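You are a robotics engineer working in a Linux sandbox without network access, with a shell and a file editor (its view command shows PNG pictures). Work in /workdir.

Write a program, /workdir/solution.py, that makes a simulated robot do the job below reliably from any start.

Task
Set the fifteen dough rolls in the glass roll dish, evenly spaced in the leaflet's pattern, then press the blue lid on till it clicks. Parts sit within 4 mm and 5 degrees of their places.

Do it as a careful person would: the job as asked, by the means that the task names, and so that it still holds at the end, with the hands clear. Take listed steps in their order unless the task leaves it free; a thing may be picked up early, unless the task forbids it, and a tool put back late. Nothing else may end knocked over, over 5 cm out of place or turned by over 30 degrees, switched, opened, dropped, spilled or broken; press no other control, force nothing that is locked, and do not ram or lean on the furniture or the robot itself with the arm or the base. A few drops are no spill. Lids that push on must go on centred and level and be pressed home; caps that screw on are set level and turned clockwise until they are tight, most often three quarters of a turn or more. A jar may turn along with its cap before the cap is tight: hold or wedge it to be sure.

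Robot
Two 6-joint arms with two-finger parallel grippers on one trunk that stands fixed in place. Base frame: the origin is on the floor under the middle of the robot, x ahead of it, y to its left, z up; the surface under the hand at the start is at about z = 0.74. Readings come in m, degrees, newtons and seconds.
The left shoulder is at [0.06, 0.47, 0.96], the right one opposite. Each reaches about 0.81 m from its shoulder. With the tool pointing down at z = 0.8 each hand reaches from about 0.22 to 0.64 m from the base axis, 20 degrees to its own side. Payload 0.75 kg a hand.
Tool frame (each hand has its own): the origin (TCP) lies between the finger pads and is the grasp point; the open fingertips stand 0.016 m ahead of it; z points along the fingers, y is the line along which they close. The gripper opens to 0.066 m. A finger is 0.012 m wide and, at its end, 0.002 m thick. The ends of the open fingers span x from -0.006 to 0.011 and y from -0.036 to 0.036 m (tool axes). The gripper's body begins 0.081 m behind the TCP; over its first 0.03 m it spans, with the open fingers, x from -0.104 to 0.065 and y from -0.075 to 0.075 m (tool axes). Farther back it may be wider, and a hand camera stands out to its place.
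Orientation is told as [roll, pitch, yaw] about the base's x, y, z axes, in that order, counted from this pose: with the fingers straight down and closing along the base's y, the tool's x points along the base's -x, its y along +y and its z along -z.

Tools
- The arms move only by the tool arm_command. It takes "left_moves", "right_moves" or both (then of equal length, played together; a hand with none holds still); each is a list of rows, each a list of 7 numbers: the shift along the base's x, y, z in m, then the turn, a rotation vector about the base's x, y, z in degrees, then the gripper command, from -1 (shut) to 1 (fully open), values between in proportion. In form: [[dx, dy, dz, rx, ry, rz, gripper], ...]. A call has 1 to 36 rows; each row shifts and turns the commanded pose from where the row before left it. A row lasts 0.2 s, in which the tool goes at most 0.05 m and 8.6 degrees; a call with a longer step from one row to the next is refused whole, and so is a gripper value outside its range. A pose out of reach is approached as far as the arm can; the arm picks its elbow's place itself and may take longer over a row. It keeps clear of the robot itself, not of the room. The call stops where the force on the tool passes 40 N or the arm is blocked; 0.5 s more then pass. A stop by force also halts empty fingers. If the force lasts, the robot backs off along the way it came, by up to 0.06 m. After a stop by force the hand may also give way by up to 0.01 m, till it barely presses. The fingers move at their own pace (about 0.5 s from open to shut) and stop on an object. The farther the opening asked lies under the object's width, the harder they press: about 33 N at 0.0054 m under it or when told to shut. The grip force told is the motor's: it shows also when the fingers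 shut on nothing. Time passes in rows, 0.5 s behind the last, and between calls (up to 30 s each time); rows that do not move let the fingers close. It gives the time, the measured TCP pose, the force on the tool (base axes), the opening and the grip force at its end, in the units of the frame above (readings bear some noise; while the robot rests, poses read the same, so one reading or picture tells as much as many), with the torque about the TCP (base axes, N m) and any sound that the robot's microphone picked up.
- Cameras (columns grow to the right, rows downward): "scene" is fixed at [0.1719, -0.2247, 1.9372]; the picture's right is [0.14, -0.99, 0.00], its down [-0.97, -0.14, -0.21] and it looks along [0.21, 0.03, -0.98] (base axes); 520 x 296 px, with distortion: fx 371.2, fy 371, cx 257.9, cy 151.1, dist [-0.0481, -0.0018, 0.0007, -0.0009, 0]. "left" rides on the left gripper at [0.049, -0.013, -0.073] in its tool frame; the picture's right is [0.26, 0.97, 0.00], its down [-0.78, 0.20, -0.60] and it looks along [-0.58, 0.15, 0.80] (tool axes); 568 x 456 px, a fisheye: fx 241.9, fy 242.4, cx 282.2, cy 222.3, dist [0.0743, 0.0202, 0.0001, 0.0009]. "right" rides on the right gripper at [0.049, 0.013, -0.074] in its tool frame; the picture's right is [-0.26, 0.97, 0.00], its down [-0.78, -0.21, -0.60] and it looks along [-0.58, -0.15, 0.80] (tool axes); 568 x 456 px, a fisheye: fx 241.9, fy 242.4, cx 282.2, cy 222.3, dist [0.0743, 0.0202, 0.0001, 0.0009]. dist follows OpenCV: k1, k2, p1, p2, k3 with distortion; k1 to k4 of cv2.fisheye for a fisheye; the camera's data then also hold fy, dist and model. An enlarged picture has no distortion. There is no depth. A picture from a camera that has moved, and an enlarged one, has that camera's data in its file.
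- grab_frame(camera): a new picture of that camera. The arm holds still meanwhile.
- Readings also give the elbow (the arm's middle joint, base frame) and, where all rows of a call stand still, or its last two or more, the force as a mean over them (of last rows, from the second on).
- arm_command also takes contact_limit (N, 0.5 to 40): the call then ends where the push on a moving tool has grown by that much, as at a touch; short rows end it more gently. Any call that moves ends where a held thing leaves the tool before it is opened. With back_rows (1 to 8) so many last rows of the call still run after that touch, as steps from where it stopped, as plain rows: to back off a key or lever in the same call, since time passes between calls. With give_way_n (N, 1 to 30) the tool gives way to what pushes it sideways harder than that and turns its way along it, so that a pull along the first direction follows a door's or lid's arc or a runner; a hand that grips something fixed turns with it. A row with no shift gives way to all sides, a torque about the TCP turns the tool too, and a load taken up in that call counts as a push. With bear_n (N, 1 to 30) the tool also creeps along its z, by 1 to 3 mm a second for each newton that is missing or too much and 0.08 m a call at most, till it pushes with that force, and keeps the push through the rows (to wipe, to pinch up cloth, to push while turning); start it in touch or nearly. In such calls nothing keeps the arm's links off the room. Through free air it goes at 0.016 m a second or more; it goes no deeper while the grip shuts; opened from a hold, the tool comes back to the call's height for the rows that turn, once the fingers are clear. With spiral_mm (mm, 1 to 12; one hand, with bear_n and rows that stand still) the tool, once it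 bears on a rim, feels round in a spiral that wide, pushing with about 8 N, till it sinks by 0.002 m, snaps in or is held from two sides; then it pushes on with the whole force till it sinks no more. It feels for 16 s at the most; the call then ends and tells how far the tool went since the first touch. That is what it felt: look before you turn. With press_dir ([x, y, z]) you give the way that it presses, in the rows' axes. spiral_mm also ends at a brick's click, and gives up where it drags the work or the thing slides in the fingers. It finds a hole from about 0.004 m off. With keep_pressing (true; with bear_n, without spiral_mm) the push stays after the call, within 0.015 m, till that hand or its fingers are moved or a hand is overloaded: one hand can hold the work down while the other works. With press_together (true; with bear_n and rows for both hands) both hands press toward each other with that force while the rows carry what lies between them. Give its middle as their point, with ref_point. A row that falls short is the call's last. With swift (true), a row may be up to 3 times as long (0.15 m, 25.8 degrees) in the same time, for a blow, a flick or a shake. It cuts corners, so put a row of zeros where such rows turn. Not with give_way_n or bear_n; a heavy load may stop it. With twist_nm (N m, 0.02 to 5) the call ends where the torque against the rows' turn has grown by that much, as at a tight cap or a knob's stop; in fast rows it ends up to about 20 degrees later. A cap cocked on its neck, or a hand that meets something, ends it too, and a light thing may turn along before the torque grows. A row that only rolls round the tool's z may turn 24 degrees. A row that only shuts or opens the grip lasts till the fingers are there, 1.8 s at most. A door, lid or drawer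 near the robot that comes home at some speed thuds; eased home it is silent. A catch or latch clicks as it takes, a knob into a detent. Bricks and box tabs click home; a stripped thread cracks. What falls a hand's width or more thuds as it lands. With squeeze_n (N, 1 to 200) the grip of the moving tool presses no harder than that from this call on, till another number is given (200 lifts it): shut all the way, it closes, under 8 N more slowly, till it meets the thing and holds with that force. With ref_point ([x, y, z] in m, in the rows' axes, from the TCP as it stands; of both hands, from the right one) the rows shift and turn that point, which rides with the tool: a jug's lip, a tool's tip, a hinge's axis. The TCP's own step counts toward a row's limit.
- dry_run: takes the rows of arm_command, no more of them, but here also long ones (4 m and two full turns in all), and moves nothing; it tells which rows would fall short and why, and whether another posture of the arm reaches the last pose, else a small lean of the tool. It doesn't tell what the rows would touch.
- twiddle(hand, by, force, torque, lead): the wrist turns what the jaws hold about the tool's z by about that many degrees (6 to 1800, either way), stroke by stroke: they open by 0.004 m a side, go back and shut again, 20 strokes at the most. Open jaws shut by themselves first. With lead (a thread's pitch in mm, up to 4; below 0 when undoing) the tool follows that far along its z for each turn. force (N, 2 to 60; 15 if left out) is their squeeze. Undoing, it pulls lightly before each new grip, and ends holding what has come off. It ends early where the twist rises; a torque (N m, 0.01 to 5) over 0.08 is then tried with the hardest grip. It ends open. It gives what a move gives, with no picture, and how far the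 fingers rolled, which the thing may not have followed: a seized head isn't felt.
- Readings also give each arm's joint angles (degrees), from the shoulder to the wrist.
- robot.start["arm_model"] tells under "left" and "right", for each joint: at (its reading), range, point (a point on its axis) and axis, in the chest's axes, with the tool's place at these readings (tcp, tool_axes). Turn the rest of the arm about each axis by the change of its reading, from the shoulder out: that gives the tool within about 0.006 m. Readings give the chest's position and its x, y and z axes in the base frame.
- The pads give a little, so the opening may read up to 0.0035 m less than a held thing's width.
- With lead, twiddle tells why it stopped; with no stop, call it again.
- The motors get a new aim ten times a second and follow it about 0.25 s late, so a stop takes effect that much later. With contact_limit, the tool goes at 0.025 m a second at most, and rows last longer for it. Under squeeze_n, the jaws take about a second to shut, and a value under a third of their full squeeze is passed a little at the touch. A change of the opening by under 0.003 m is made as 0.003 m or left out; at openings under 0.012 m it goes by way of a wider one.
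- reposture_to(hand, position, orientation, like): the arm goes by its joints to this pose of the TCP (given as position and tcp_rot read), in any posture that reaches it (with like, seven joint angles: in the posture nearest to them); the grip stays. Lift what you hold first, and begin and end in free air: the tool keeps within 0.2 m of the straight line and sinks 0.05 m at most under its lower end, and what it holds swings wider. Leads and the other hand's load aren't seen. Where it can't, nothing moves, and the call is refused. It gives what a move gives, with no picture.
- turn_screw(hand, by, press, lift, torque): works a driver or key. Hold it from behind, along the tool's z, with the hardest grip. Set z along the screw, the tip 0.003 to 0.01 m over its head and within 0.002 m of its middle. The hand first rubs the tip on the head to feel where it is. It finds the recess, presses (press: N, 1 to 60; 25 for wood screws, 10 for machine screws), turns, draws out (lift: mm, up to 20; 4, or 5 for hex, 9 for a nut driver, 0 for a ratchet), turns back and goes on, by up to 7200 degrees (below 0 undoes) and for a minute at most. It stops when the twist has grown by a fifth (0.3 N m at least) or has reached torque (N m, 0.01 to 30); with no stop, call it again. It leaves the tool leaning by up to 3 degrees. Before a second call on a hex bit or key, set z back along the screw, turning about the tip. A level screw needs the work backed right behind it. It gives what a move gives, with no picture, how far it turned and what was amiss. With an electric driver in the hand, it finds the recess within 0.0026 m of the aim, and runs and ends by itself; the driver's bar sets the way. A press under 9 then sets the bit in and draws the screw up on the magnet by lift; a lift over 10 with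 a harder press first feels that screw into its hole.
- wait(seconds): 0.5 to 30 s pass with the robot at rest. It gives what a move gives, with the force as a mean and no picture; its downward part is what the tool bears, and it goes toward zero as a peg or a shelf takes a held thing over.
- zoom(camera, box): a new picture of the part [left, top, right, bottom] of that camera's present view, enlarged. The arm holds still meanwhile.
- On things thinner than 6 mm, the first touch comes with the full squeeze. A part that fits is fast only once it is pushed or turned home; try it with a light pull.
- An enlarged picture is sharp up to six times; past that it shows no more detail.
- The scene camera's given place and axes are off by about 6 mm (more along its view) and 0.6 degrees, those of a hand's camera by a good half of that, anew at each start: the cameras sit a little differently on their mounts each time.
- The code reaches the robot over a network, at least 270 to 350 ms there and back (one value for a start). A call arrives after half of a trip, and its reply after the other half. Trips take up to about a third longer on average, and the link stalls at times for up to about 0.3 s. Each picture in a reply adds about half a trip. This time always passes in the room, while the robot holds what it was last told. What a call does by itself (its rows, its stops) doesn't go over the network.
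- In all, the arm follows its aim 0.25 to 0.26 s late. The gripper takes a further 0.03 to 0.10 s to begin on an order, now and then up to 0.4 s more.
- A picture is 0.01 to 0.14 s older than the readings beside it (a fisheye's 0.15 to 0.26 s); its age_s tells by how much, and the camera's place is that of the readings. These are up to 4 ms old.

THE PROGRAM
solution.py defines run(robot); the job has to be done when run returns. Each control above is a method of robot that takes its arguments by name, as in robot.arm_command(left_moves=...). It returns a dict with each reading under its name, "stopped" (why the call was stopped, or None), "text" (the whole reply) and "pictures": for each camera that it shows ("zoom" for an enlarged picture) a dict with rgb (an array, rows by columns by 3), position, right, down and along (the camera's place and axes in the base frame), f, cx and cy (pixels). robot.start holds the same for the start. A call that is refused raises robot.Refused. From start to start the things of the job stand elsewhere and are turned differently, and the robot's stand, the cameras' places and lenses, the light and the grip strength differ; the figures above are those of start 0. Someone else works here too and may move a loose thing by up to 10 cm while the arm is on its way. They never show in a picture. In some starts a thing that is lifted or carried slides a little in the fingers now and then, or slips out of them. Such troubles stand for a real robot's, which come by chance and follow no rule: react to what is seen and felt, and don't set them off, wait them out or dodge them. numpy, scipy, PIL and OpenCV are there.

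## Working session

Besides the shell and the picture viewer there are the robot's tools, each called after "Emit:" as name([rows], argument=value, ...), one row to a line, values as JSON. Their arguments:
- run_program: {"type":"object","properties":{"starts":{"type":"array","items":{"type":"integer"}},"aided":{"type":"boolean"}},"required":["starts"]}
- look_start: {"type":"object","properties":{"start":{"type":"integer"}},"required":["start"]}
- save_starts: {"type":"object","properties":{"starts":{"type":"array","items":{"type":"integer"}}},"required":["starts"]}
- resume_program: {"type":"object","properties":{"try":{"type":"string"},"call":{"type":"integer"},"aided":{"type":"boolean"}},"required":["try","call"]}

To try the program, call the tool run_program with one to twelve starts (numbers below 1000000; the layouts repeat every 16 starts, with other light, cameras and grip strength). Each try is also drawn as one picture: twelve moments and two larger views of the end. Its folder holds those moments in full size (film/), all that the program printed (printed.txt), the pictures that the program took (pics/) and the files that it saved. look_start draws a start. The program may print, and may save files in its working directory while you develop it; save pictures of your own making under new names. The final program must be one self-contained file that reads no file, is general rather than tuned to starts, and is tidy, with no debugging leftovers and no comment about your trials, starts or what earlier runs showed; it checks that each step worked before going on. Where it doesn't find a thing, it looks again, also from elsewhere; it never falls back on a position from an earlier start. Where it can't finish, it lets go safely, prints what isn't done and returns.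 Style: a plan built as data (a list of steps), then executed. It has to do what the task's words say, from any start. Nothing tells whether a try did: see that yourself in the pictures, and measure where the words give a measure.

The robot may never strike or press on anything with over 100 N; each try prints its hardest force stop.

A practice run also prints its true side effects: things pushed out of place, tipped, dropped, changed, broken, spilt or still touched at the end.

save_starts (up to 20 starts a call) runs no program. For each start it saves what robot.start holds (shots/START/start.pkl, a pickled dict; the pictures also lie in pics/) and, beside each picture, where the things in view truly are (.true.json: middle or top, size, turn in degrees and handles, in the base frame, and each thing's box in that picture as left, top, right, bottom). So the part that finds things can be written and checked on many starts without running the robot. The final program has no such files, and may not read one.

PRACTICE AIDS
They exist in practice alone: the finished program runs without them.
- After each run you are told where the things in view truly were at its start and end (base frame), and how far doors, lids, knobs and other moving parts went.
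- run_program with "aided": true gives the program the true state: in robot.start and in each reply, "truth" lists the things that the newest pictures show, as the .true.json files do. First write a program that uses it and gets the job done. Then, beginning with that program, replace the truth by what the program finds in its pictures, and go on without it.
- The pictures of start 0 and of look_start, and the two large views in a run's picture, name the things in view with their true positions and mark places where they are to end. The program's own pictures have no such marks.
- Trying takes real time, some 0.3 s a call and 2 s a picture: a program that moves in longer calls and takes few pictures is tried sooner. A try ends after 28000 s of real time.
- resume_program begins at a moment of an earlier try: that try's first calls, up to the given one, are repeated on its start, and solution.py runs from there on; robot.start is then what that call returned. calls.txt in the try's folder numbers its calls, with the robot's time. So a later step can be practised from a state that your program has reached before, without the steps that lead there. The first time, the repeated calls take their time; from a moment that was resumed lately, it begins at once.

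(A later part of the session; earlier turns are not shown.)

```bash
cd /workdir && cat src/p1_arm.py src/p2_view.py
```

```text
"""Set fifteen dough rolls in the glass dish in the leaflet's pattern and press the lid on.

Lengths are in metres and angles in radians. Points are in the base frame, levelled on the
table. A pose is the vector [x, y, z, lean about x, lean about y, spin].
"""
import itertools
from collections import namedtuple
from contextlib import suppress
from dataclasses import dataclass
from functools import partial

import cv2
import numpy as np
from scipy import ndimage
from scipy.optimize import linear_sum_assignment
from scipy.spatial.transform import Rotation

DOWN = np.diag([-1.0, 1.0, -1.0])
UP = np.array([0.0, 0.0, 1.0])
OPEN = 0.066
FINGERTIP = 0.016

TABLE = 0.74
BOARD_TOP = TABLE + 0.012
DISH_RIM = TABLE + 0.055
DISH_DEPTH = 0.05
RADIUS = 0.022  # a roll is a ball of this radius, cut flat at FOOT below its centre
FOOT = 0.014


class Trouble(Exception):
    """A step could not be done."""


# ---------------------------------------------------------------- geometry

def turn(vector):
    return cv2.Rodrigues(np.asarray(vector, float))[0]


def turn_vector(matrix):
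    return Rotation.from_matrix(matrix).as_rotvec()


def unit(vectors):
    return vectors / (np.linalg.norm(vectors, axis=-1, keepdims=True) + 1e-12)


def distance(one, other):
    return np.linalg.norm(np.subtract(one, other), axis=-1)


def lattice(*spans):
    return np.stack(np.meshgrid(*spans, indexing="ij"), -1)


def attitude(pose):
    """The tool's axes, as columns, at a pose."""
    return turn([pose[3], pose[4], 0.0]) @ turn(UP * pose[5]) @ DOWN


def pose_of(axes, point, rough_spin):
    """The pose of a tool with these axes, with its spin within half a turn of the rough one."""
    lean = unit(np.cross(axes[:, 2], UP)) * np.arccos(np.clip(-axes[2, 2], -1, 1))
    spin = turn_vector(turn(-lean) @ axes @ DOWN)[2]
    return np.r_[point, lean[:2], spin + 2 * np.pi * np.round((rough_spin - spin) / (2 * np.pi))]


def in_degrees(x, y, z, lean_x=0.0, lean_y=0.0, spin=0.0):
    return np.r_[x, y, z, np.radians([lean_x, lean_y, spin])]


def shifted(pose, shift):
    return np.r_[pose[:3] + shift, pose[3:]]


# -------------------------------------------------------------------- arms

class Arm:
    """One arm: its kinematics, the errors of its readings and the friction in its joints."""

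    JOINTS = [0, 1, 3, 4, 5, 6]
    STICKING = np.radians([0.25, 1.35, 0.85, 0.35, 0.45, 0.35])
    SPARE = np.radians([8, 2, 18, 8, 5, 8])
    BY_WRIST, BY_ELBOW = [0, 1, 4], [0, 1, 2]  # the joints that make small corrections
    STILL = np.radians(0.02)
    SAG = 0.007

    def __init__(self, robot, hand):
        self.robot, self.hand = robot, hand
        model = robot.start["arm_model"][hand]
        chest = np.array(robot.start["chest axes"]).T
        origin = np.array(robot.start["chest position"])
        self.home = np.radians(model["at"])[self.JOINTS]
        self.limits = np.radians(model["range"])[self.JOINTS]
        self.origins = np.array(model["point"])[self.JOINTS] @ chest.T + origin
        self.axes = unit(np.array(model["axis"])[self.JOINTS] @ chest.T)
        self.home_point = chest @ model["tcp"] + origin
        self.home_axes = Rotation.from_matrix(chest @ np.array(model["tool_axes"]).T).as_matrix()
        self.shoulder = self.origins[1]
        self.side = np.sign(self.shoulder[1])
        self.offsets, self.mount = np.zeros(6), np.zeros(6)
        self.stand = np.eye(3), np.zeros(3)
        self.opening, self.heard = OPEN, ""
        self.load, self.load_axis = None, None  # what the fingers hold, and a held roll's axis in the tool frame
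        self.read(robot.start)
        self.order = self.solve(DOWN, self.tool()[1] + UP * self.SAG, self.joints)
        self.lag_up, self.lag_down = (self.order - self.joints + sign * self.STICKING / 2 for sign in (1, -1))

    def chain(self, joints, stand=(np.eye(3), np.zeros(3))):
        """The tool's axes and place, and each joint's place and axis."""
        (rotation, shift), origins, axes = stand, [], []
        for origin, axis, angle in zip(self.origins, self.axes, joints - self.home):
            origins.append(rotation @ origin + shift)
            axes.append(rotation @ axis)
            step = turn(axes[-1] * angle)
            rotation, shift = step @ rotation, step @ (shift - origins[-1]) + origins[-1]
        return rotation @ self.home_axes, rotation @ self.home_point + shift, np.array(origins), np.array(axes)

    def solve(self, axes, point, joints):
        """The joint angles near `joints` at which the readings would show the tool so, or None."""
        for _ in range(25):
            now_axes, now_point, origins, joint_axes = self.chain(joints)
            error = np.r_[point - now_point, turn_vector(axes @ now_axes.T)]
            if np.abs(error).max() < 1e-5:
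                return joints
            jacobian = np.r_[np.cross(joint_axes, now_point - origins).T, joint_axes.T]
            step = np.linalg.lstsq(jacobian, error, rcond=None)[0]
            joints = joints + step / max(1.0, np.abs(step).max() / 0.4)
        return None

    def joints_at(self, pose, near=None):
        """The joint readings at which the tool truly has this pose, or None."""
        if near is None:
            way = pose[:2] - self.shoulder[:2]
            heading = -self.side * np.arctan2(way[1], way[0])
            near = np.array([heading, 0.3, 1.5, 0.0, 1.3, heading + self.side * pose[5]])
        rotation, shift = self.stand
        joints = self.solve(rotation.T @ attitude(pose), (pose[:3] - shift) @ rotation, near + self.offsets)
        return None if joints is None else joints - self.offsets

    def reaches(self, pose):
        joints = self.joints_at(pose)
        return joints is not None and joints[4] > 0.45 and abs(joints[3]) < 0.9 and bool(
            np.all((joints > self.limits[:, 0] + self.SPARE) & (joints < self.limits[:, 1] - self.SPARE)))

    def read(self, reply):
        rough = np.radians(reply[self.hand + "_joint angles"])[self.JOINTS]
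        axes = Rotation.from_euler("xyz", reply[self.hand + "_tcp_rot"], degrees=True).as_matrix() @ DOWN
        fine = self.solve(axes, np.array(reply[self.hand + "_position"]), rough)
        self.joints = rough if fine is None else fine
        self.width = reply[self.hand + "_width"]
        self.heard += str(reply.get("heard", ""))

    def tool(self):
        """Where the tool truly is: its axes and its place."""
        return self.chain(self.joints + self.offsets, self.stand)[:2]

    def pose(self):
        return pose_of(*self.tool(), self.side * (self.joints[5] - self.joints[0]))

    def send(self, orders, way=0.0, **options):
        """Play commanded joint angles as rows, and learn how the joints trail them; `way` is how they go last."""
        before = self.joints
        for first in range(0, len(orders), 36):
            path = [self.chain(order)[:2] for order in [self.order] + orders[first:first + 36]]
            rows = [np.r_[end - start, np.degrees(turn_vector(after @ axes.T)), 2 * self.opening / OPEN - 1]
                    for (axes, start), (after, end) in zip(path, path[1:])]
            try:
                reply = self.robot.arm_command(**{self.hand + "_moves": np.round(rows, 6).tolist()}, **options)
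            except self.robot.Refused as refusal:
                raise Trouble(f"a move of the {self.hand} arm was refused: {refusal}") from None
            self.read(reply)
            self.order = orders[first + len(rows) - 1]
            if reply["stopped"]:
                self.order = self.joints + (self.lag_up + self.lag_down) / 2
                raise Trouble(f"the {self.hand} arm was stopped: {reply['stopped']}")
        lag, moved = self.order - self.joints, np.degrees(self.joints - before)
        slid = np.abs(moved) > np.where(moved * way > 0, 0.12, 0.6)
        rose, fell = slid & (way > self.STILL), slid & (way < -self.STILL)
        self.lag_up = np.where(rose, lag, np.where(fell, lag + self.STICKING, np.maximum(self.lag_up, lag)))
        self.lag_down = np.where(fell, lag, np.where(rose, lag - self.STICKING, np.minimum(self.lag_down, lag)))

    def lag_toward(self, way, lag):
        """How far each command must lead its joint for the joint to go this way; still joints keep `lag`."""
        return np.where(np.abs(way) < self.STILL, lag, np.where(way > 0, self.lag_up, self.lag_down))

    def move(self, *poses, pace=0.03, rest=1):
        """Go through the poses on straight lines; `pace` is the mean length of a row."""
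        start, joints, lag, way, orders = self.pose(), self.joints, self.order - self.joints, np.zeros(6), []
        for pose in poses:
            change = pose - start
            count = int(max(np.linalg.norm(change[:3]) / pace, np.linalg.norm(change[3:]) / np.radians(5.5))) + 2
            for part in np.arange(1, count + 1) / count:
                ahead = self.joints_at(start + change * (part - 0.05 * np.sin(2 * np.pi * part)), joints)
                if ahead is None:
                    raise Trouble(f"the {self.hand} hand cannot reach {np.round(pose[:3], 3)}")
                way = np.where(np.abs(ahead - joints) < self.STILL, way, ahead - joints)
                lag = lag + np.clip(self.lag_toward(way, lag) - lag, -0.012, 0.012)
                joints, orders = ahead, orders + [ahead + lag]
            start = pose
        self.send(orders + orders[-1:] * rest, way)

    def trim(self, point, across=0.0009, upright=0.001, tries=9):
        """Nudge the tool against its friction till it is at the point; only three nudges may go down."""
        downward = 0
        for _ in range(tries):
            _, now, origins, axes = self.chain(self.joints + self.offsets, self.stand)
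            error = point - now
            error[2] *= abs(error[2]) > upright and (error[2] > 0 or downward < 3)
            downward += error[2] < 0
            if np.linalg.norm(error[:2]) < across and not error[2]:
                break
            way, levers = np.zeros(6), np.cross(axes, now - origins)
            by_wrist = 2.5 * abs(np.linalg.det(levers[self.BY_WRIST])) > abs(np.linalg.det(levers[self.BY_ELBOW]))
            joints = self.BY_WRIST if by_wrist else self.BY_ELBOW
            way[joints] = np.linalg.solve(levers[joints].T, error)
            way /= max(1.0, np.abs(way).max() / np.radians(2))
            self.send([self.joints + way + self.lag_toward(way, self.order - self.joints)] * 3, way)
        if distance(point, self.tool()[1]) > 0.003 + max(across, upright):
            raise Trouble(f"the {self.hand} hand does not get to {np.round(point, 3)}")

    def set_fingers(self, opening, **options):
        self.opening = opening
        self.send([self.order] * 2, **options)

    def look(self):
        return View(self.robot.grab_frame(camera=self.hand)["pictures"][self.hand], self)


# ---------------------------------------------------------------- pictures

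def finger_slices(width, margin=0.0):
    """Outlines across both fingers, from tip to root, in the tool frame: [finger, slice, point, xyz]."""
    back = np.r_[np.linspace(0.0, 0.066, 12), 0.08, 0.097][:, None]
    half = np.minimum(0.0065 + 0.33 * back, 0.029) + margin
    inner, outer = 0.07 * back - margin, np.minimum(0.0025 + 0.37 * back, 0.022) + margin
    across = np.tile(np.linspace(-1, 1, 5), 2)
    outside = np.repeat([False, True], 5)
    depth = FINGERTIP - back + margin * (back == 0) + 0 * across
    finger = np.stack([0.001 + half * across, width / 2 + np.where(outside, outer, inner), depth], -1)
    return np.array([finger, finger * [1, -1, 1]])


class View:
    """A picture from a hand's fisheye camera, with the camera's true place."""

    def __init__(self, picture, arm):
        self.rgb, self.arm, self.joints, self.width = picture["rgb"], arm, arm.joints, arm.width
        self.tone = cv2.GaussianBlur(np.log(self.rgb.astype(np.float32) + 20), (0, 0), 0.8)
        self.focal = np.array([picture["f"], picture.get("fy", picture["f"])])
        self.middle = np.array([picture["cx"], picture["cy"]])
        self.bend = np.r_[picture["dist"][3::-1], 1.0]
        axes, point = arm.chain(arm.joints)[:2]
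        told = Rotation.from_matrix(np.array([picture[name] for name in ("right", "down", "along")]).T)
        self.on_tool = axes.T @ told.as_matrix(), axes.T @ (picture["position"] - point)
        self.settle()

    def placed(self, offsets, mount):
        axes, point = self.arm.chain(self.joints + offsets, self.arm.stand)[:2]
        return axes @ turn(mount[:3]) @ self.on_tool[0], point + axes @ (self.on_tool[1] + mount[3:])

    def settle(self, margin=0.002):
        """Take over the arm's calibration, and mark the pixels that show neither gripper nor lens rim."""
        self.axes, self.position = self.placed(self.arm.offsets, self.arm.mount)
        self.tool_axes, self.tool_point = self.arm.chain(self.joints + self.arm.offsets, self.arm.stand)[:2]
        height, width = self.rgb.shape[:2]
        rays = self.rays(np.stack(np.meshgrid(np.arange(0, width, 4) + 1.5, np.arange(0, height, 4) + 1.5), -1))
        clear = (rays @ self.axes[:, 2] > 0.47) & (rays @ self.tool_axes[:, 2] > 0.2)
        self.clear = cv2.resize(clear.astype(np.uint8), (width, height), interpolation=cv2.INTER_NEAREST)
        self.clear[[0, 1, -2, -1]] = self.clear[:, [0, 1, -2, -1]] = 0
        for finger in self.project(finger_slices(self.width, margin) @ self.tool_axes.T + self.tool_point):
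            for pair in zip(finger, finger[1:]):
                cv2.fillConvexPoly(self.clear, cv2.convexHull(np.vstack(pair).round().astype(np.int32)), 0)

    def project(self, points):
        local = (points - self.position) @ self.axes
        off_axis = np.hypot(local[..., 0], local[..., 1]) + 1e-12
        angle = np.arctan2(off_axis, local[..., 2])
        scale = angle * np.polyval(self.bend, angle ** 2) / off_axis
        return local[..., :2] * scale[..., None] * self.focal + self.middle

    def rays(self, pixels):
        flat = (pixels - self.middle) / self.focal
        angles = np.linspace(0.0, 1.6, 400)
        angle = np.interp(np.linalg.norm(flat, axis=-1), angles * np.polyval(self.bend, angles ** 2), angles)
        return np.concatenate([unit(flat) * np.sin(angle)[..., None], np.cos(angle)[..., None]], -1) @ self.axes.T

    def sample(self, image, points):
        """The image's values where the points show, and whether they do show."""
        pixels = self.project(points).astype(np.float32).reshape(-1, points.shape[-2], 2)
        values = cv2.remap(image, pixels, None, cv2.INTER_LINEAR)
        seen = cv2.remap(self.clear, pixels, None, cv2.INTER_NEAREST) > 0
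        return values.reshape(points.shape[:-1] + image.shape[2:]), seen.reshape(points.shape[:-1])

    def slopes(self, image, points, normals, steps):
        """How the image changes per pixel along each normal, and where that can be seen."""
        values, seen = self.sample(image, points[:, None] + normals[:, None] * steps[:, None])
        pixels_per_step = (steps[1] - steps[0]) * self.focal[0] / distance(points, self.position)
        slopes = np.gradient(values, axis=1).T / pixels_per_step
        return (slopes * seen.T).T, seen


# ------------------------------------------------------------- calibration

def match_features(views):
    """Features that two views share: the views' numbers, and the rays in each camera's own axes."""
    sift, features, matches = cv2.SIFT_create(nfeatures=800, contrastThreshold=0.012), {}, []
    for number, view in enumerate(views):
        view.settle(margin=0.006)
        spots, looks = sift.detectAndCompute(cv2.cvtColor(view.rgb, cv2.COLOR_RGB2GRAY), view.clear)
        if len(spots) >= 10:
            pixels = np.array([spot.pt for spot in spots]) - 0.25
            features[number] = view.rays(pixels) @ view.axes, unit(np.sqrt(looks)).astype(np.float32)
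    for (first, one), (second, other) in itertools.combinations(features.items(), 2):
        gaps = 1 - one[1] @ other[1].T
        best, (nearest, runner_up) = gaps.argmin(1), np.partition(gaps, 1, axis=1)[:, :2].T
        good = (nearest < 0.55 * runner_up) & (gaps.argmin(0)[best] == np.arange(len(best)))
        matches.append(np.c_[np.tile([first, second], (good.sum(), 1)), one[0][good], other[0][best[good]]])
    matches = np.vstack(matches)
    return matches[:, :2].astype(int), matches[:, 2:].reshape(-1, 2, 3)


def levelling(points):
    """The turn and shift that lay the plane of most points, the floury board's top, level at its height."""
    points = points[np.abs(points[:, 2] - BOARD_TOP) < 0.02]
    if len(points) < 100:
        raise Trouble("too little of the board was seen to level the arms on it")
    middle = np.median(points, axis=0)
    terms, heights = np.c_[points[:, :2] - middle[:2], np.ones(len(points))], points[:, 2] - middle[2]
    plane = np.zeros(3)
    for scale in np.geomspace(0.005, 0.0015, 15):
        weights = np.exp(-((heights - terms @ plane) / scale) ** 2 / 2)
        plane = np.linalg.solve(terms.T * weights @ terms, terms.T @ (weights * heights))
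    rotation = turn([-plane[1], plane[0], 0.0])
    return rotation, np.r_[middle[:2], BOARD_TOP] - rotation @ (middle + UP * plane[2])


def calibrate(arms, views):
    """Find the joints' zero errors and the cameras' mounts that make matched rays meet.

    Returns the points in which the rays meet.
    """
    for arm in arms:
        arm.stand = np.eye(3), np.zeros(3)
    pairs, rays = match_features(views)
    spread = np.tile(np.r_[np.radians([2, 1, 1, 4, 3, 0.7]), [0.008] * 3, [0.004] * 3], len(arms))

    def lines(values):
        errors = dict(zip(arms, (values * spread).reshape(-1, 2, 6)))
        axes, places = map(np.array, zip(*(view.placed(*errors[view.arm]) for view in views)))
        return np.einsum("mkij,mkj->mki", axes[pairs], rays), places[pairs]

    def misses(values):
        ways, places = lines(values)
        normals = np.cross(ways, unit(places[:, 1] - places[:, 0])[:, None])
        miss = (normals[:, 0] * ways[:, 1]).sum(1) / np.sqrt((normals ** 2).sum((1, 2)) + 1e-4)
        return miss * views[0].focal[0]

    values, prior = np.zeros(len(spread)), np.eye(len(spread))
    for scale in (12, 8, 5, 3, 2, 1.2, 0.8, 0.5, 0.4, 0.4, 0.4, 0.4):
        miss = misses(values)
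        slopes = np.array([misses(values + 1e-3 * step) - miss for step in prior]).T / 1e-3
        weights = 1 / (1 + (miss / (2 * scale)) ** 2) ** 2 / scale ** 2 / 20
        values -= np.linalg.solve(slopes.T * weights @ slopes + prior, slopes.T @ (weights * miss) + values)
    good = np.abs(misses(values)) < 0.6
    if good.mean() < 0.4:
        raise Trouble("the hands' pictures do not agree with each other")
    ways, places = lines(values)
    normal = np.cross(ways[:, 0], ways[:, 1])
    size = np.linalg.norm(normal, axis=1) + 1e-9
    reach = (np.cross(places[:, 1] - places[:, 0], ways[:, 1]) * normal).sum(1) / size ** 2
    points = (places[:, 0] + ways[:, 0] * reach[:, None])[good & (reach > 0.1) & (size > 0.15)]
    stand = levelling(points)
    for arm, (offsets, mount) in zip(arms, (values * spread).reshape(-1, 2, 6)):
        arm.offsets, arm.mount, arm.stand = offsets, mount, stand
    for view in views:
        view.settle()
    return points @ stand[0].T + stand[1]
```

```bash
cd /workdir && cat src/p7_job.py
```

```text
# --------------------------------------------------------------------- job

# Poses of the left hand, in metres and degrees; the right hand's are their mirror images.
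PARK = (0.32, 0.5, 1.0, 0, 0, 0)
SWEEP = [(0.34, 0.20, 1.00, 0, 20, 0), (0.30, 0.30, 0.93, -20, -15, -30), (0.43, 0.28, 0.95, -15, 0, -55),
         (0.47, 0.22, 0.98, 10, -18, 10), (0.44, 0.12, 0.91, -10, -15, -20), (0.33, 0.08, 0.94, 15, 0, 35),
         (0.36, 0.12, 0.97, -15, 10, -90), (0.31, 0.15, 0.96, 0, 8, -130), (0.40, 0.34, 1.00, -5, 18, -15)]
SWEEP_RIGHT_END = [(0.42, 0.42, 0.97, 0, -15, -15), (0.44, 0.60, 1.02, 0, 15, 15), (0.44, 0.68, 1.00, 0, 10, -60)]
BEFORE_GIVING, GIVING = (0.39, 0.15, 0.93, 0, 0, 0), (0.39, 0.01, 0.93, -90, 0, 0)
BEFORE_RECEIVING, RECEIVING = (0.39, 0.22, 0.95, 0, 0, 90), (0.39, 0.01, 0.93, -90, 0, 90)
# Poses of the right hand from the middle of the dish's rim.
OVER_DISH = [(0.03, 0.10, 0.12, 0, 15, 0), (0.0, 0.05, 0.11, 0, 0, 100), (0.0, -0.05, 0.11, 0, 0, -80),
             (0.03, -0.10, 0.12, 0, 15, 0)]
# Poses of the left hand from there.
BESIDE_DISH = [(0.04, 0.30, 0.15, -38, -8, -100), (-0.05, 0.29, 0.16, -38, -8, -80)]
LID_TURNING_X = 0.41
ROLL_GRIP, LID_GRIP, LID_PRESSES = 3, 200, (14, 22, 30)  # newtons
DROP = 0.001
MOVES_PER_ROLL = 8
TROUBLES = 15


def mirrored(arm, pose):
    return in_degrees(*np.multiply(pose, [1, arm.side, 1, arm.side, 1, arm.side]))


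def around(thing, poses, higher=0.0):
    return [shifted(in_degrees(*pose), thing.middle + UP * higher) for pose in poses]


class Job:
    """The steps of the job, and what is known between them."""

    def __init__(self, robot):
        self.left, self.right = self.arms = [Arm(robot, hand) for hand in ("left", "right")]
        self.scene, self.surveys, self.missed = None, 0, []
        self.lid_in_hand, self.lid_spot = None, None

    # ---- getting about

    def other(self, arm):
        return self.right if arm is self.left else self.left

    def travel(self, arm, *poses, load=np.zeros((0, 3))):
        """Go through the poses, as low as keeps the hand and the points of its load clear of everything."""
        self.park(self.other(arm))
        points = np.vstack([hand_points(arm.opening), load])
        for height in np.arange(0.84, 0.97, 0.01):
            path = np.array([arm.pose(), *poses])
            path[:, 2] = np.maximum(path[:, 2], height)
            between = np.linspace(path[:-1], path[1:], 14).reshape(-1, 6)
            swept = np.array([pose[:3] + points @ attitude(pose).T for pose in between])
            if self.scene.clearance(swept, but=arm.load).min() > 0.015:
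                break
        arm.move(*path, poses[-1])

    @staticmethod
    def park(arm):
        """Draw the hand back, upward or, if it lies level, along its fingers, and take it off to its side."""
        pose, parked = arm.pose(), mirrored(arm, PARK)
        if distance(pose[:3], parked[:3]) > 0.03:
            fingers = attitude(pose)[:, 2]
            back = shifted(pose, UP * max(0.9 - pose[2], 0) - 0.07 * fingers * (fingers[2] > -0.5))
            arm.move(*[back][:arm.joints_at(back, arm.joints) is not None], parked)

    @staticmethod
    def views_from(arm, poses):
        """Pictures from those of the poses that the hand reaches."""
        views = []
        for pose in filter(arm.reaches, poses):
            arm.move(pose, rest=2)
            views.append(arm.look())
        return views

    # ---- looking

    def survey(self):
        """Look the table over with both hands, each time from a little elsewhere, and find everything on it."""
        self.surveys += 1
        elsewhere, views = np.random.default_rng(self.surveys), []
        for arm, sweep in (self.left, SWEEP), (self.right, SWEEP + SWEEP_RIGHT_END):
            self.park(self.other(arm))
            self.park(arm)
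            arm.opening = OPEN
            changes = elsewhere.uniform(-1, 1, (len(sweep), 6)) * [0.02, 0.02, 0.0, 4, 4, 15] * (self.surveys > 1)
            views += self.views_from(arm, [mirrored(arm, pose) for pose in sweep + changes])
        scene = Scene(views, calibrate(self.arms, views))
        scene.find_rolls(views + self.look_over_dish(scene))
        self.scene = scene

    def look_over_dish(self, scene):
        views = self.views_from(self.right, around(scene.dish, OVER_DISH))
        scene.dish = located("dish", DISH.fit(views, scene.dish, rise=0.002, tilt=0.003))
        return views

    def see_dish(self, view):
        """Make sure that the dish is where it was; if this view leaves a doubt, look from all sides and come back."""
        if DISH.fit([view], self.scene.dish, search=0.003)[1] < 0.25:
            back = self.right.pose()
            self.travel(self.right, around(self.scene.dish, OVER_DISH)[0])
            self.look_over_dish(self.scene)
            self.travel(self.right, back)

    def see_roll(self, view, roll, search=0.008, rise=0.0002):
        """Measure a roll anew. A faint outline counts only if its place and colours are as expected.

        A roll that was missed once, and that a survey has found at the same spot since, is known to be there.
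        """
        centre, match, _ = fit_roll([view], roll.centre, search, rise, roll.axis)
        doubt = 20 * distance(centre, roll.centre) + 0.04 * unlikeness(appearance([view], centre), roll.kind)
        if match > min(doubt, 0.25) or any(arm.load is roll for arm in self.arms):
            roll.centre = centre
        elif all(distance(roll.centre, spot) > 0.005 for spot in self.missed):
            self.missed.append(roll.centre)
            raise Trouble(f"a {roll.kind} roll is not where it was")

    def see_held(self, view):
        """Where the held roll's centre is in the tool frame."""
        self.check_hold(view.arm)
        axis = view.tool_axes @ view.arm.load_axis
        centre = fit_roll([view], view.tool_point + view.tool_axes @ HELD, 0.003, 0.003, axis)[0]
        centre = view.position + (centre - view.position) * 0.984
        return (centre - view.tool_point) @ view.tool_axes * [1, 0, 1]

    def see_held_lid(self, others=(), search=0.006):
        """Measure how the lid sits in the right hand, with other views besides that hand's; say where it is."""
        self.check_hold(self.right)
        tool = Placement(*self.right.tool())
        lid = Placement(tool.axes @ self.lid_in_hand.axes, tool.world(self.lid_in_hand.middle))
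        lid = located("lid", fit_lid([self.right.look(), *others], lid, search))
        self.lid_in_hand = Placement(tool.axes.T @ lid.axes, tool.local(lid.middle))
        return lid

    def check_seat(self, lid, higher):
        """The lid must be centred and level on the dish, and at most so much higher than when closed."""
        seat = self.scene.seat()
        off, level = seat.local(lid.middle), lid.axes[:, 2] @ seat.axes[:, 2] > np.cos(np.radians(2.5))
        if not (level and distance(off[:2], 0) < 0.005 and off[2] < higher):
            raise Trouble("the lid does not sit centred and level on the dish")

    # ---- handling a roll

    @staticmethod
    def holds(arm):
        return 0.03 < arm.width < 0.047 if isinstance(arm.load, Roll) else 0.01 < arm.width < 0.02

    def check_hold(self, arm):
        if not self.holds(arm):
            raise Trouble(f"the {arm.hand} hand has lost its hold")

    def close_in(self, arm, roll, grip, away, rise):
        """From HOVER away, come up to a roll, looking twice on the way, and grip it gently."""
        self.see_roll(arm.look(), roll, max(0.008, rise), rise)
        pose = holding(grip, roll.centre + away * NEAR)
        arm.move(pose, pace=0.015)
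        arm.trim(pose[:3], across=0.002, upright=0.004)
        self.see_roll(arm.look(), roll, 0.005, rise / 2)
        pose = holding(grip, roll.centre)
        arm.move(shifted(pose, away * 0.002), pace=0.012)
        arm.trim(pose[:3], across=0.0015, upright=0.002)
        arm.load, arm.load_axis = roll, roll.axis @ arm.tool()[0]
        arm.set_fingers(0.0, squeeze_n=ROLL_GRIP)
        self.check_hold(arm)

    def take(self, arm, roll, grip):
        if self.scene.upright(roll.centre):
            roll.centre[2] = self.scene.ground(roll.centre) + FOOT
        arm.opening = TAKING
        self.travel(arm, holding(grip, roll.centre + UP * HOVER))
        self.close_in(arm, roll, grip, UP, rise=0.0002)
        arm.move(holding(grip, roll.centre + UP * HOVER), pace=0.015)
        self.check_hold(arm)

    def leave(self, arm, grip, goal, drop=DROP):
        """Lower the held roll till its centre is `drop` above the goal, and let it go."""
        self.travel(arm, holding(grip, goal + UP * HOVER))
        view, precise = arm.look(), self.scene.in_dish(goal)
        held = self.see_held(view)
        if precise:
            self.see_dish(view)
        for height, across, upright in (NEAR, 0.0015, 0.004), (drop, 0.0012 if precise else 0.002, 0.001):
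            pose = holding(grip, goal + UP * height, held)
            arm.move(shifted(pose, UP * 0.002), pace=0.012)
            arm.trim(pose[:3], across, upright)
        if precise:
            arm.trim(holding(grip, goal + UP * drop, self.see_held(arm.look()))[:3], upright=0.002)
        self.check_hold(arm)
        arm.load.centre, arm.load.axis, arm.load = goal.copy(), UP, None
        arm.set_fingers(LEAVING)
        arm.move(shifted(arm.pose(), UP * 0.012), pace=0.003, rest=0)
        arm.move(shifted(pose, UP * HOVER), pace=0.015)

    def put_on_board(self, arm):
        """Set the held roll down on the board: if it stood upright, near the right hand, else well in the open."""
        if attitude(arm.pose())[2, 2] > -0.5:
            arm.move(mirrored(arm, BEFORE_RECEIVING))
        upright = self.scene.upright(arm.load.centre)
        spot = free_spot(self.scene, arm.load, [arm, self.right] if upright else [arm])
        grip = setting_grip(self.scene, arm, spot).pose
        if grip is None or self.scene.clearance(spot + UP * 0.01, but=arm.load) < RADIUS:
            raise Trouble(f"the {arm.hand} hand finds no room on the board")
        tilt = np.arccos(min(attitude(grip)[2] @ arm.load_axis, 1.0))
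        lowest = RADIUS * np.sin(min(np.arcsin(FOOT / RADIUS) + tilt, np.pi / 2))
        self.leave(arm, grip, spot, (lowest if upright else RADIUS) - FOOT + DROP)

    def pass_on(self, giver):
        """Pass the held roll to the other hand, which faces this one, so that it is turned over."""
        roll, receiver = giver.load, self.other(giver)
        self.travel(giver, mirrored(giver, BEFORE_GIVING))
        giver.move(mirrored(giver, GIVING), rest=2)
        self.check_hold(giver)
        axes, point = giver.tool()
        roll.centre, roll.axis = point + axes @ HELD, axes @ giver.load_axis
        grip, receiver.opening = mirrored(receiver, RECEIVING), OPEN
        away = -attitude(grip)[:, 2]
        receiver.move(mirrored(receiver, BEFORE_RECEIVING), holding(grip, roll.centre + away * HOVER), rest=2)
        self.close_in(receiver, roll, grip, away, rise=0.012)
        giver.load = None
        giver.set_fingers(OPEN)
        self.park(giver)

    def set_aside(self, roll):
        """Stand a roll on the board, by way of the other hand if it lies upside down; say if that was done."""
        options = []
        for arm in self.arms:
            other = self.other(arm)
            passed = attitude(mirrored(other, RECEIVING)).T @ attitude(mirrored(arm, GIVING))
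            options.append((righting_grip(self.scene, arm, roll, np.eye(3)), arm, arm))
            if roll.axis[2] < 0.3:
                options.append((righting_grip(self.scene, arm, roll, passed), arm, other))
        grip, taker, setter = min(options, key=lambda option: option[0].cost)
        if grip.pose is None:
            return False
        self.take(taker, roll, grip.pose)
        if setter is not taker:
            self.pass_on(taker)
        self.put_on_board(setter)
        return True

    def carry_to_place(self, roll, limit):
        """Bring a roll to a vacant place of its kind, if that costs less than the limit; say if that was done."""
        scene, arm = self.scene, self.right
        numbers = scene.vacant(roll)
        for number in sorted(numbers, key=lambda number: (scene.off_place(roll, number) > 0.03, -abs(GRID[number]).sum())):
            taking, leaving = upright_carry(scene, arm, roll, scene.place(number))
            if taking.cost + leaving.cost < limit:
                self.take(arm, roll, taking.pose)
                self.leave(arm, leaving.pose, scene.place(number))
                self.see_roll(arm.look(), roll)
                return True
        return False

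    def advance(self, roll):
        """Do for this roll what it needs next; say if there was a way."""
        upright = self.scene.upright(roll.centre)
        if upright and self.carry_to_place(roll, 30 if self.scene.in_dish(roll.centre) else 9):
            return True
        if not self.set_aside(roll):
            return upright and self.carry_to_place(roll, np.inf)
        if upright:
            self.carry_to_place(roll, np.inf)
        else:
            self.survey()
        return True

    # ---- the steps of the plan

    def set_rolls(self, count):
        """Set rolls, those next at hand first, till so many places of the pattern are filled."""
        for _ in range(MOVES_PER_ROLL):
            scene = self.scene
            settled = scene.settled().values()
            if len(settled) >= count:
                return
            loose = sorted((roll for roll in scene.rolls if roll not in settled), key=lambda roll: (
                not scene.in_dish(roll.centre), not scene.upright(roll.centre), distance(roll.centre, self.right.shoulder)))
            if not any(self.advance(roll) for roll in loose):
                raise Trouble("neither hand gets at the rolls that are left" if loose else "a roll is missing")
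        raise Trouble("the rolls do not come to rest at their places")

    def check_pattern(self):
        """Measure all rolls in the dish from several sides, and set anew those that are off."""
        for _ in range(4):
            self.travel(self.right, around(self.scene.dish, OVER_DISH)[0])
            views = self.look_over_dish(self.scene)
            for roll in self.scene.rolls:
                roll.centre, match, _ = fit_roll(views, roll.centre)
                look = appearance(views, roll.centre)
                if match < 0.1 or min(LOOKS, key=lambda kind: unlikeness(look, kind)) != roll.kind:
                    raise Trouble(f"a {roll.kind} roll is not at its place")
            if len(self.scene.settled()) == len(GRID):
                return
            self.set_rolls(len(GRID))
        raise Trouble("the rolls do not stay at their places")

    def take_lid(self):
        """Grip the lid by its fin and lift it a little."""
        scene, arm = self.scene, self.right
        arm.opening = 0.05
        self.travel(arm, lid_grip(scene.lid, HOVER))
        for height in NEAR, 0.0:
            scene.lid = located("lid", LID.fit([arm.look()], scene.lid, rise=0.002), least_match=0.55)
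            arm.move(lid_grip(scene.lid, height + 0.002), pace=0.012)
            arm.trim(lid_grip(scene.lid, height)[:3], across=0.001, upright=0.0015)
        arm.load, self.lid_spot = scene.lid, self.lid_spot or scene.lid
        tool = Placement(*arm.tool())
        self.lid_in_hand = Placement(tool.axes.T @ scene.lid.axes, tool.local(scene.lid.middle))
        arm.set_fingers(0.0, squeeze_n=LID_GRIP)
        self.check_hold(arm)
        arm.move(shifted(lid_grip(scene.lid), UP * 0.012), pace=0.006)
        self.see_held_lid()

    def holding_lid(self, lid):
        """The pose nearest the present one that gives the held lid this placement, either way round."""
        spin = self.right.pose()[5]
        poses = []
        for half_turn in 0.0, np.pi:
            axes = lid.axes @ turn(UP * half_turn) @ self.lid_in_hand.axes.T
            poses.append(pose_of(axes, lid.middle - axes @ self.lid_in_hand.middle, spin))
        return min(poses, key=lambda pose: abs(pose[5] - spin) + abs(pose[5] - np.pi / 4) / 2)

    def carry_lid(self, goal):
        """Bring the lid to just above the goal; it turns in the open, between the robot's stand and the leaflet."""
        start, end = self.right.pose(), shifted(self.holding_lid(goal), UP * 0.03)
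        turning = np.array([start, end])
        turning[:, :3] = LID_TURNING_X, min(start[1], end[1]), min(start[2], end[2])
        outline = self.lid_in_hand.world(np.vstack([LID.points * scale for scale in (1, 0.5)]))
        self.travel(self.right, *turning, end, load=outline)
        self.check_hold(self.right)

    def lower_lid(self, goal):
        arm, pose = self.right, self.holding_lid(goal)
        for height in 0.016, 0.012:
            arm.move(shifted(pose, UP * (height + 0.002)), pace=0.006)
            arm.trim(pose[:3] + UP * height)
        arm.move(pose, pace=0.004, rest=3)

    def set_lid(self):
        """Lay the lid on the dish, centred and level, with the left hand's camera watching it."""
        seat = self.scene.seat()
        self.carry_lid(seat)
        self.see_held_lid(self.views_from(self.left, around(self.scene.dish, BESIDE_DISH)), search=0.015)
        self.right.heard = ""
        self.lower_lid(seat)
        self.check_seat(self.see_held_lid([self.left.look()]), higher=0.007)
        self.park(self.left)

    def clicked(self):
        return "snap" in self.right.heard

    def press_lid(self):
        """Press on the lid's fin, harder each time, till it clicks."""
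        for force in LID_PRESSES:
            if not self.clicked():
                self.right.send([self.right.order] * 10, bear_n=force)
        if not self.clicked():
            raise Trouble("the lid does not click")

    def check_lid(self):
        """Let go of the lid and see that it stays home on the dish."""
        self.let_go(self.right)
        views = self.views_from(self.right, around(self.scene.dish, OVER_DISH, higher=0.05))
        self.check_seat(located("lid", find_lid(views)), higher=0.004)

    @staticmethod
    def let_go(arm):
        if arm.load is not None:
            arm.load = None
            arm.set_fingers(min(arm.width + 0.03, OPEN))
            arm.move(shifted(arm.pose(), UP * HOVER), pace=0.015)

    def clear_hands(self):
        for arm in self.arms:
            self.park(arm)

    # ---- after a trouble

    def put_down(self):
        """Set down whatever is still held: a roll on the board, the lid where it was."""
        for arm in self.arms:
            if arm.load is None:
                continue
            if not self.holds(arm) or arm.load is self.other(arm).load and self.holds(self.other(arm)):
                arm.load = None
                arm.set_fingers(TAKING)
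            elif isinstance(arm.load, Roll):
                self.park(self.other(arm))
                self.put_on_board(arm)
            else:
                self.put_lid_back()

    def put_lid_back(self):
        self.right.move(shifted(self.right.pose(), UP * 0.015), pace=0.005)
        self.carry_lid(self.lid_spot)
        with suppress(Trouble):
            self.see_held_lid()
        self.lower_lid(self.lid_spot)
        self.let_go(self.right)

    def uncover_dish(self):
        """Look for a lid that has been lifted, and put it back if it lies on the dish or leans on it."""
        if self.lid_spot is not None:
            self.clear_hands()
            self.right.opening = OPEN
            poses = around(self.lid_spot, OVER_DISH, higher=0.13) + around(self.scene.dish, OVER_DISH, higher=0.08)
            self.scene.lid = located("lid", find_lid(self.views_from(self.right, poses)))
            if self.scene.lid.middle[2] > TABLE + 0.008:
                self.take_lid()
                self.put_lid_back()
            self.lid_spot = None

    def give_up(self):
        """Let go of what is held, as low as there is room for, and take the hands away."""
        for arm in self.arms:
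            with suppress(Trouble):
                if arm.load is not None and not self.clicked():
                    axes, point = arm.tool()
                    load = [HELD + [0, 0, RADIUS]] if isinstance(arm.load, Roll) else self.lid_in_hand.world(LID.points)
                    room = self.scene.clearance(point + np.vstack([load, hand_points(OPEN)]) @ axes.T, but=arm.load)
                    arm.move(shifted(arm.pose(), -UP * max(room.min() - 0.006, 0)), pace=0.012)
            with suppress(Trouble):
                self.let_go(arm)
                self.park(arm)


def run(robot):
    job = Job(robot)
    recovery = [("put down what is held", job.put_down),
                ("uncover the dish", job.uncover_dish)]
    work = [("look the table over", job.survey),
            *((f"set roll {count}", partial(job.set_rolls, count)) for count in range(1, len(GRID) + 1)),
            ("check the pattern", job.check_pattern),
            ("take the lid", job.take_lid),
            ("lay the lid on the dish", job.set_lid),
            ("press the lid home", job.press_lid)]
    finish = [("check the lid", job.check_lid),
              ("clear the hands", job.clear_hands)]
    plan, troubles = work + finish, 0
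    while plan:
        name, step = plan[0]
        try:
            step()
            plan = plan[1:]
        except Trouble as trouble:
            print(f"Trouble in step '{name}': {trouble}.")
            troubles += 1
            if troubles == TROUBLES:
                job.give_up()
                print("Not done:", ", ".join(name for name, _ in plan))
                return
            plan = finish if job.clicked() else recovery + work + finish
    print("Done: the fifteen rolls are in the pattern and the lid has clicked.")
```

```bash
cd /workdir && cat src/p3_find.py src/p4_rims.py
```

```text
# ---------------------------------------------------------- outline fitting

class Edges:
    """Edge strengths at even steps across an outline, one row for each of its points."""

    def __init__(self, strengths, steps):
        self.strengths, self.steps = strengths, steps

    def under(self, offsets):
        """The strength at each point when the points lie at these offsets."""
        where = np.clip((offsets - self.steps[0]) / (self.steps[1] - self.steps[0]), 0, len(self.steps) - 1.001)
        rows, index = np.arange(len(self.strengths)), where.astype(int)
        low, high = self.strengths[rows, index], self.strengths[rows, index + 1]
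        return low + (high - low) * (where - index)

    def settle(self, slopes, spread, change, base=0.0, pull_from=0.002):
        """The change near `change` that draws the outline onto its edges; `spread` bounds it softly."""
        for scale in pull_from * np.array([1.0, 0.75, 0.5, 0.5, 0.35, 0.35, 0.35]):
            gaps = (self.steps - (base + slopes @ change)[:, None]) / scale
            pull = np.maximum(self.strengths, 0) ** 3 * np.exp(-gaps ** 2 / 2)
            targets = pull @ self.steps / (pull.sum(1) + 1e-9) - base
            weights = pull.max(1) / 0.002 ** 2
            scaled = slopes * spread
            change = spread * np.linalg.solve(scaled.T * weights @ scaled + np.eye(len(spread)),
                                              scaled.T @ (weights * targets))
        return change


# ------------------------------------------------------------------- rolls

def roll_outline(normals, sights, axes):
    """How far from its centre the silhouette of a roll with each of these axes lies along each normal."""
    upward, tipped = axes @ normals.T, np.abs(axes @ sights.T)
    cut = np.arctan2(tipped, upward) - np.arccos(-FOOT / np.maximum(RADIUS * np.hypot(upward, tipped), FOOT))
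    return RADIUS * np.cos(np.where(upward < -FOOT / RADIUS, cut, 0.0))


def facing(view, centre, count):
    """Directions all round the line of sight to a point, and that line's own direction."""
    sight = unit(centre - view.position)
    side = unit(np.cross(sight, view.axes[:, 1]))
    angles = np.linspace(0, 2 * np.pi, count, endpoint=False)[:, None]
    return np.cos(angles) * side + np.sin(angles) * np.cross(sight, side), sight


def roll_edges(views, centre, span=0.012):
    """The edges round a roll's silhouettes, with the outward normal and the line of sight of each."""
    steps = RADIUS + np.arange(-span, span + 1e-6, 0.0005)
    strengths, normals, sights = [np.zeros((0, len(steps)))], [np.zeros((0, 3))], [np.zeros((0, 3))]
    for view in views:
        tip = RADIUS / distance(centre, view.position)
        if not 0.04 < tip < 0.5:
            continue
        round_it, sight = facing(view, centre, 36)
        outward = round_it * np.sqrt(1 - tip ** 2) - tip * sight
        slopes, seen = view.slopes(view.tone, np.tile(centre, (36, 1)), outward, steps)
        shown = seen[:, np.abs(steps - RADIUS) < 0.003].all(1)
        if shown.sum() >= 10:
            size = np.linalg.norm(2.5 * slopes - 1.5 * slopes.mean(-1, keepdims=True), axis=-1)
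            size = ndimage.gaussian_filter1d(size[shown], 1.0, axis=1)
            strengths.append(size / (size.max(1, keepdims=True) + 0.03))
            normals.append(outward[shown])
            sights.append(unit(centre + RADIUS * outward[shown] - view.position))
    return Edges(np.vstack(strengths), steps), np.vstack(normals), np.vstack(sights)


def fit_roll(views, centre, search=0.006, rise=0.006, axis=UP):
    """Lay a roll on its silhouettes: its centre, how well they match, and how many full rings were seen."""
    spread = np.array([search, search, rise])
    grid = lattice(*(np.linspace(-size, size, 9) if size > 0.0015 else [0.0] for size in spread)).reshape(-1, 3)
    for span, changes in ((0.007 + 1.5 * search, grid), (0.008, np.zeros((1, 3)))):
        edges, normals, sights = roll_edges(views, centre, span)
        if not len(normals):
            return centre, 0.0, 0.0
        base = roll_outline(normals, sights, axis)
        change = changes[edges.under(base + changes @ normals.T).mean(1).argmax()]
        change = edges.settle(normals, spread, change, base)
        centre = centre + change
    offsets = base + normals @ change
    contrast = edges.under(offsets) - (edges.under(offsets - 0.004) + edges.under(offsets + 0.004)) / 2
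    return centre, contrast.mean(), len(normals) / 36


def fit_axis(views, centre, least_tilt):
    """The direction from a roll's flat foot to its crown, by where the silhouettes fall short of a ball's."""
    axes = unit(lattice(*[np.linspace(-1, 1, 7) + 0.01] * 3).reshape(-1, 3))
    axes = axes[axes[:, 2] < np.cos(least_tilt)]
    changes = lattice(*[np.linspace(-0.004, 0.004, 5)] * 2, [-0.002, 0.0, 0.002]).reshape(-1, 3)
    edges, normals, sights = roll_edges(views, centre, 0.014)
    outlines = roll_outline(normals, sights, axes)
    scores = np.max([edges.under(outlines + normals @ change).mean(1) for change in changes], axis=0)
    return unit(np.exp((scores - scores.max()) / 0.004) * (axes @ axes[scores.argmax()] > 0.7) @ axes)


def roll_candidates(views, count=70):
    """Places where many edges of the pictures could belong to one roll's silhouette, likeliest first."""
    corner, cell, shape = np.array([0.16, -0.9]), 0.003, (190, 490)
    levels = TABLE + FOOT + np.array([0.0, 0.006, 0.012, 0.019, 0.026])
    votes = np.zeros((len(levels),) + shape)
    for view in views:
        tone = 2.5 * view.tone - 1.5 * view.tone.mean(-1, keepdims=True)
        slopes = [cv2.Sobel(tone, cv2.CV_32F, *way, scale=1 / 8) for way in ((1, 0), (0, 1))]
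        strongest = np.hypot(*slopes).argmax(-1)[..., None]
        slopes = [np.take_along_axis(slope, strongest, -1)[..., 0] for slope in slopes]
        edges = cv2.Canny(*((1000 * slope).astype(np.int16) for slope in slopes), 15, 30, L2gradient=True)
        rows, columns = np.nonzero(edges * view.clear)
        pixels, along = np.c_[columns, rows], np.c_[-slopes[1][rows, columns], slopes[0][rows, columns]]
        rays = view.rays(pixels)
        normals = unit(np.cross(rays, view.rays(pixels + unit(along))))
        for (number, level), sign in itertools.product(enumerate(levels), (1, -1)):
            starts = view.position + sign * RADIUS * normals
            reach = (level - starts[:, 2]) / np.minimum(rays[:, 2], -1e-3)
            cells = np.round((starts[:, :2] + reach[:, None] * rays[:, :2] - corner) / cell).astype(int)
            good = (reach < 0.45) & (cells >= 0).all(1) & (cells < shape).all(1)
            np.add.at(votes[number], tuple(cells[good].T), reach[good])
    votes = ndimage.gaussian_filter(votes, (0, 1, 1)) - ndimage.gaussian_filter(votes, (0, 4, 4))
    peaks = np.argwhere(votes == ndimage.maximum_filter(votes, (7, 9, 9)))
    peaks = peaks[np.argsort(-votes[tuple(peaks.T)])[:count]]
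    return np.c_[corner + cell * peaks[:, 1:], levels[peaks[:, 0]]]


# ----------------------------------------------------- board, dish and lid

CELL = 0.003


@dataclass
class Placement:
    """Where a flat thing is: its axes, with x along its length, and its middle."""

    axes: np.ndarray
    middle: np.ndarray

    @property
    def yaw(self):
        return np.arctan2(self.axes[1, 0], self.axes[0, 0])

    def changed(self, change):
        return Placement(turn(change[3:]) @ self.axes, self.middle + change[:3])

    def local(self, points):
        return (points - self.middle) @ self.axes

    def world(self, points):
        return points @ self.axes.T + self.middle


def from_above(views, height, measure):
    """Points all over the table at this height, and the mean there of what `measure` makes of the pictures."""
    ground = lattice(np.arange(0.05, 0.85, CELL), np.arange(-1.1, 0.6, CELL), [height])[:, :, 0]
    total, count = 0.0, 0.0
    for view in views:
        values, seen = view.sample(np.float32(measure(view.tone)), ground)
        seen &= distance(ground, view.position) < 0.45
        total, count = total + values * seen, count + seen
    return ground, np.float32(total / (count + 1))


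class Rim:
    """The outer edge of the board, the dish or the lid, which is brighter inside than outside in `shade`.

    A camera outside of it sees the edge's underside at `low`; any other sees its top at `high`,
    or higher by `arch` at the two ends.
    """

    def __init__(self, quarter, wider, low, high, shade, faint, arch=0.0):
        half = np.r_[quarter, quarter[::-1] * [-1, 1]]
        corners = np.r_[half, half[-2::-1] * [1, -1]]
        lengths = np.r_[0, np.cumsum(distance(corners[1:], corners[:-1]))]
        spots = np.linspace(0, lengths[-1], 160, endpoint=False)
        points = np.c_[np.interp(spots, lengths, corners[:, 0]), np.interp(spots, lengths, corners[:, 1]), 0 * spots]
        self.tangents = unit(np.roll(points, -1, 0) - np.roll(points, 1, 0))
        self.normals = np.cross(self.tangents, UP)
        self.points = points + wider * self.normals
        self.half = self.points.max(0)[:2]
        self.low, self.high = low, high + arch * np.abs(self.normals[:, 0])
        self.shade, self.faint = np.float32(shade), faint

    def edges(self, views, placement, span):
        """The edges across the outline, and how each point moves across it as the thing shifts and turns."""
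        steps = np.arange(-span, span + 1e-6, 0.0005)
        strengths, slopes = [np.zeros((0, len(steps)))], [np.zeros((0, 6))]
        for view in views:
            outside = ((placement.local(view.position) - self.points) * self.normals).sum(1) > 0
            points = placement.world(self.points + np.where(outside, self.low, self.high)[:, None] * UP)
            sight = points - view.position
            outward = unit(np.cross(sight, self.tangents @ placement.axes.T))
            rise, seen = view.slopes(view.tone @ self.shade, points, outward, steps)
            shown = seen[:, np.abs(steps) < 0.003].all(1) & (distance(sight, 0) < 0.45) & (unit(sight)[:, 2] < -0.3)
            drop = -ndimage.gaussian_filter1d(rise, 1.0, axis=1)
            strengths.append((drop / (np.abs(drop).max(1, keepdims=True) + self.faint))[shown])
            slopes.append(np.c_[outward, np.cross(points - placement.middle, outward)][shown])
        return Edges(np.vstack(strengths), steps), np.vstack(slopes)

    def fit(self, views, placement, search=0.006, rise=0.0005, tilt=0.0005):
        """Lay the outline on its edges: the placement, how well they match, and how many full outlines were seen."""
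        spread = np.array([search, search, rise, tilt, tilt, search / 0.2])
        for span, grid in ((0.006 + 2 * search, np.linspace(-1, 1, 9)), (0.006, [0.0])):
            edges, slopes = self.edges(views, placement, span)
            if not len(slopes):
                return placement, 0.0, 0.0
            changes = lattice(grid, grid, [0], [0], [0], grid).reshape(-1, 6) * spread
            change = changes[edges.under(changes @ slopes.T).mean(1).argmax()]
            change = edges.settle(slopes, spread, change, pull_from=max(span / 9, 0.002))
            placement = placement.changed(change)
        return placement, edges.under(slopes @ change).mean(), len(slopes) / len(self.points)

    def find(self, views, height):
        """Search the whole table for the thing standing level at this height."""
        def sharpened(tone):
            shade = tone @ self.shade
            return np.tanh((shade - cv2.GaussianBlur(shade, (0, 0), 4)) / self.faint / 3)

        (ground, detail), finds = from_above(views, height, sharpened), []
        for yaw in np.radians(np.arange(0, 180, 2)):
            axes, stencil = turn(UP * yaw), np.zeros((151, 151), np.float32)
            for sign in (1, -1):
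                cells = np.round((self.points - sign * CELL * self.normals) @ axes.T / CELL).astype(int) + 75
                np.add.at(stencil, (cells[:, 0], cells[:, 1]), sign)
            match = cv2.filter2D(detail, -1, stencil, borderType=cv2.BORDER_CONSTANT)
            finds.append((match.max(), Placement(axes, ground.reshape(-1, 3)[match.argmax()])))
        return self.fit(views, max(finds, key=lambda find: find[0])[1], rise=0.002, tilt=0.003)


BOARD_QUARTER = np.array([(180.5, 0), (180.5, 112.5)]) / 1000
DISH_QUARTER = np.array([(196.7, 0), (196.2, 15), (195.2, 30), (193, 46), (189.5, 62), (185.4, 76), (179.2, 88.5),
                         (173, 96.2), (160.3, 107.2), (154.3, 112), (145.8, 116.3), (135, 118.7), (120, 119)]) / 1000
BOARD = Rim(BOARD_QUARTER, wider=0.0, low=-0.012, high=0.0, shade=[1.0, 0.0, -1.0], faint=0.03)
DISH = Rim(DISH_QUARTER, wider=0.0, low=-0.0015, high=0.0, shade=[0.3, 0.4, 0.3], faint=0.012)
LID = Rim(DISH_QUARTER, wider=0.006, low=0.002, high=0.010, shade=[-1.0, 0.0, 1.0], faint=0.03, arch=0.0037)


def fit_lid(views, lid, search):
    """Lay the lid's outline on its edges, from a guess that may be off by `search` and tilted to match."""
    while search > 0.006:
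        lid = LID.fit(views, lid, search, rise=search / 2, tilt=4 * search)[0]
        search /= 1.5
    return LID.fit(views, lid, rise=0.003, tilt=0.02)


def find_lid(views):
    """Search for the lid, wherever it lies or leans, starting from the largest blue patch."""
    ground, blue = from_above(views, TABLE + 0.03, lambda tone: tone @ LID.shade > 0.35)
    patches, count = ndimage.label(blue > 0.4)
    if not count:
        return None, 0.0, 0.0
    patch = ground[patches == np.bincount(patches.flat)[1:].argmax() + 1]
    middle, _, angle = box = cv2.minAreaRect(np.float32(patch[:, :2]))
    yaw = np.radians(angle + 90 * (box[1][1] > box[1][0]))
    return fit_lid(views, Placement(turn(UP * yaw), np.r_[middle, TABLE + 0.02]), 0.04)


def located(name, fit, least_match=0.4):
    placement, match, outlines = fit
    if match < least_match or outlines < 0.15:
        raise Trouble(f"the {name} was not found")
    return placement
```

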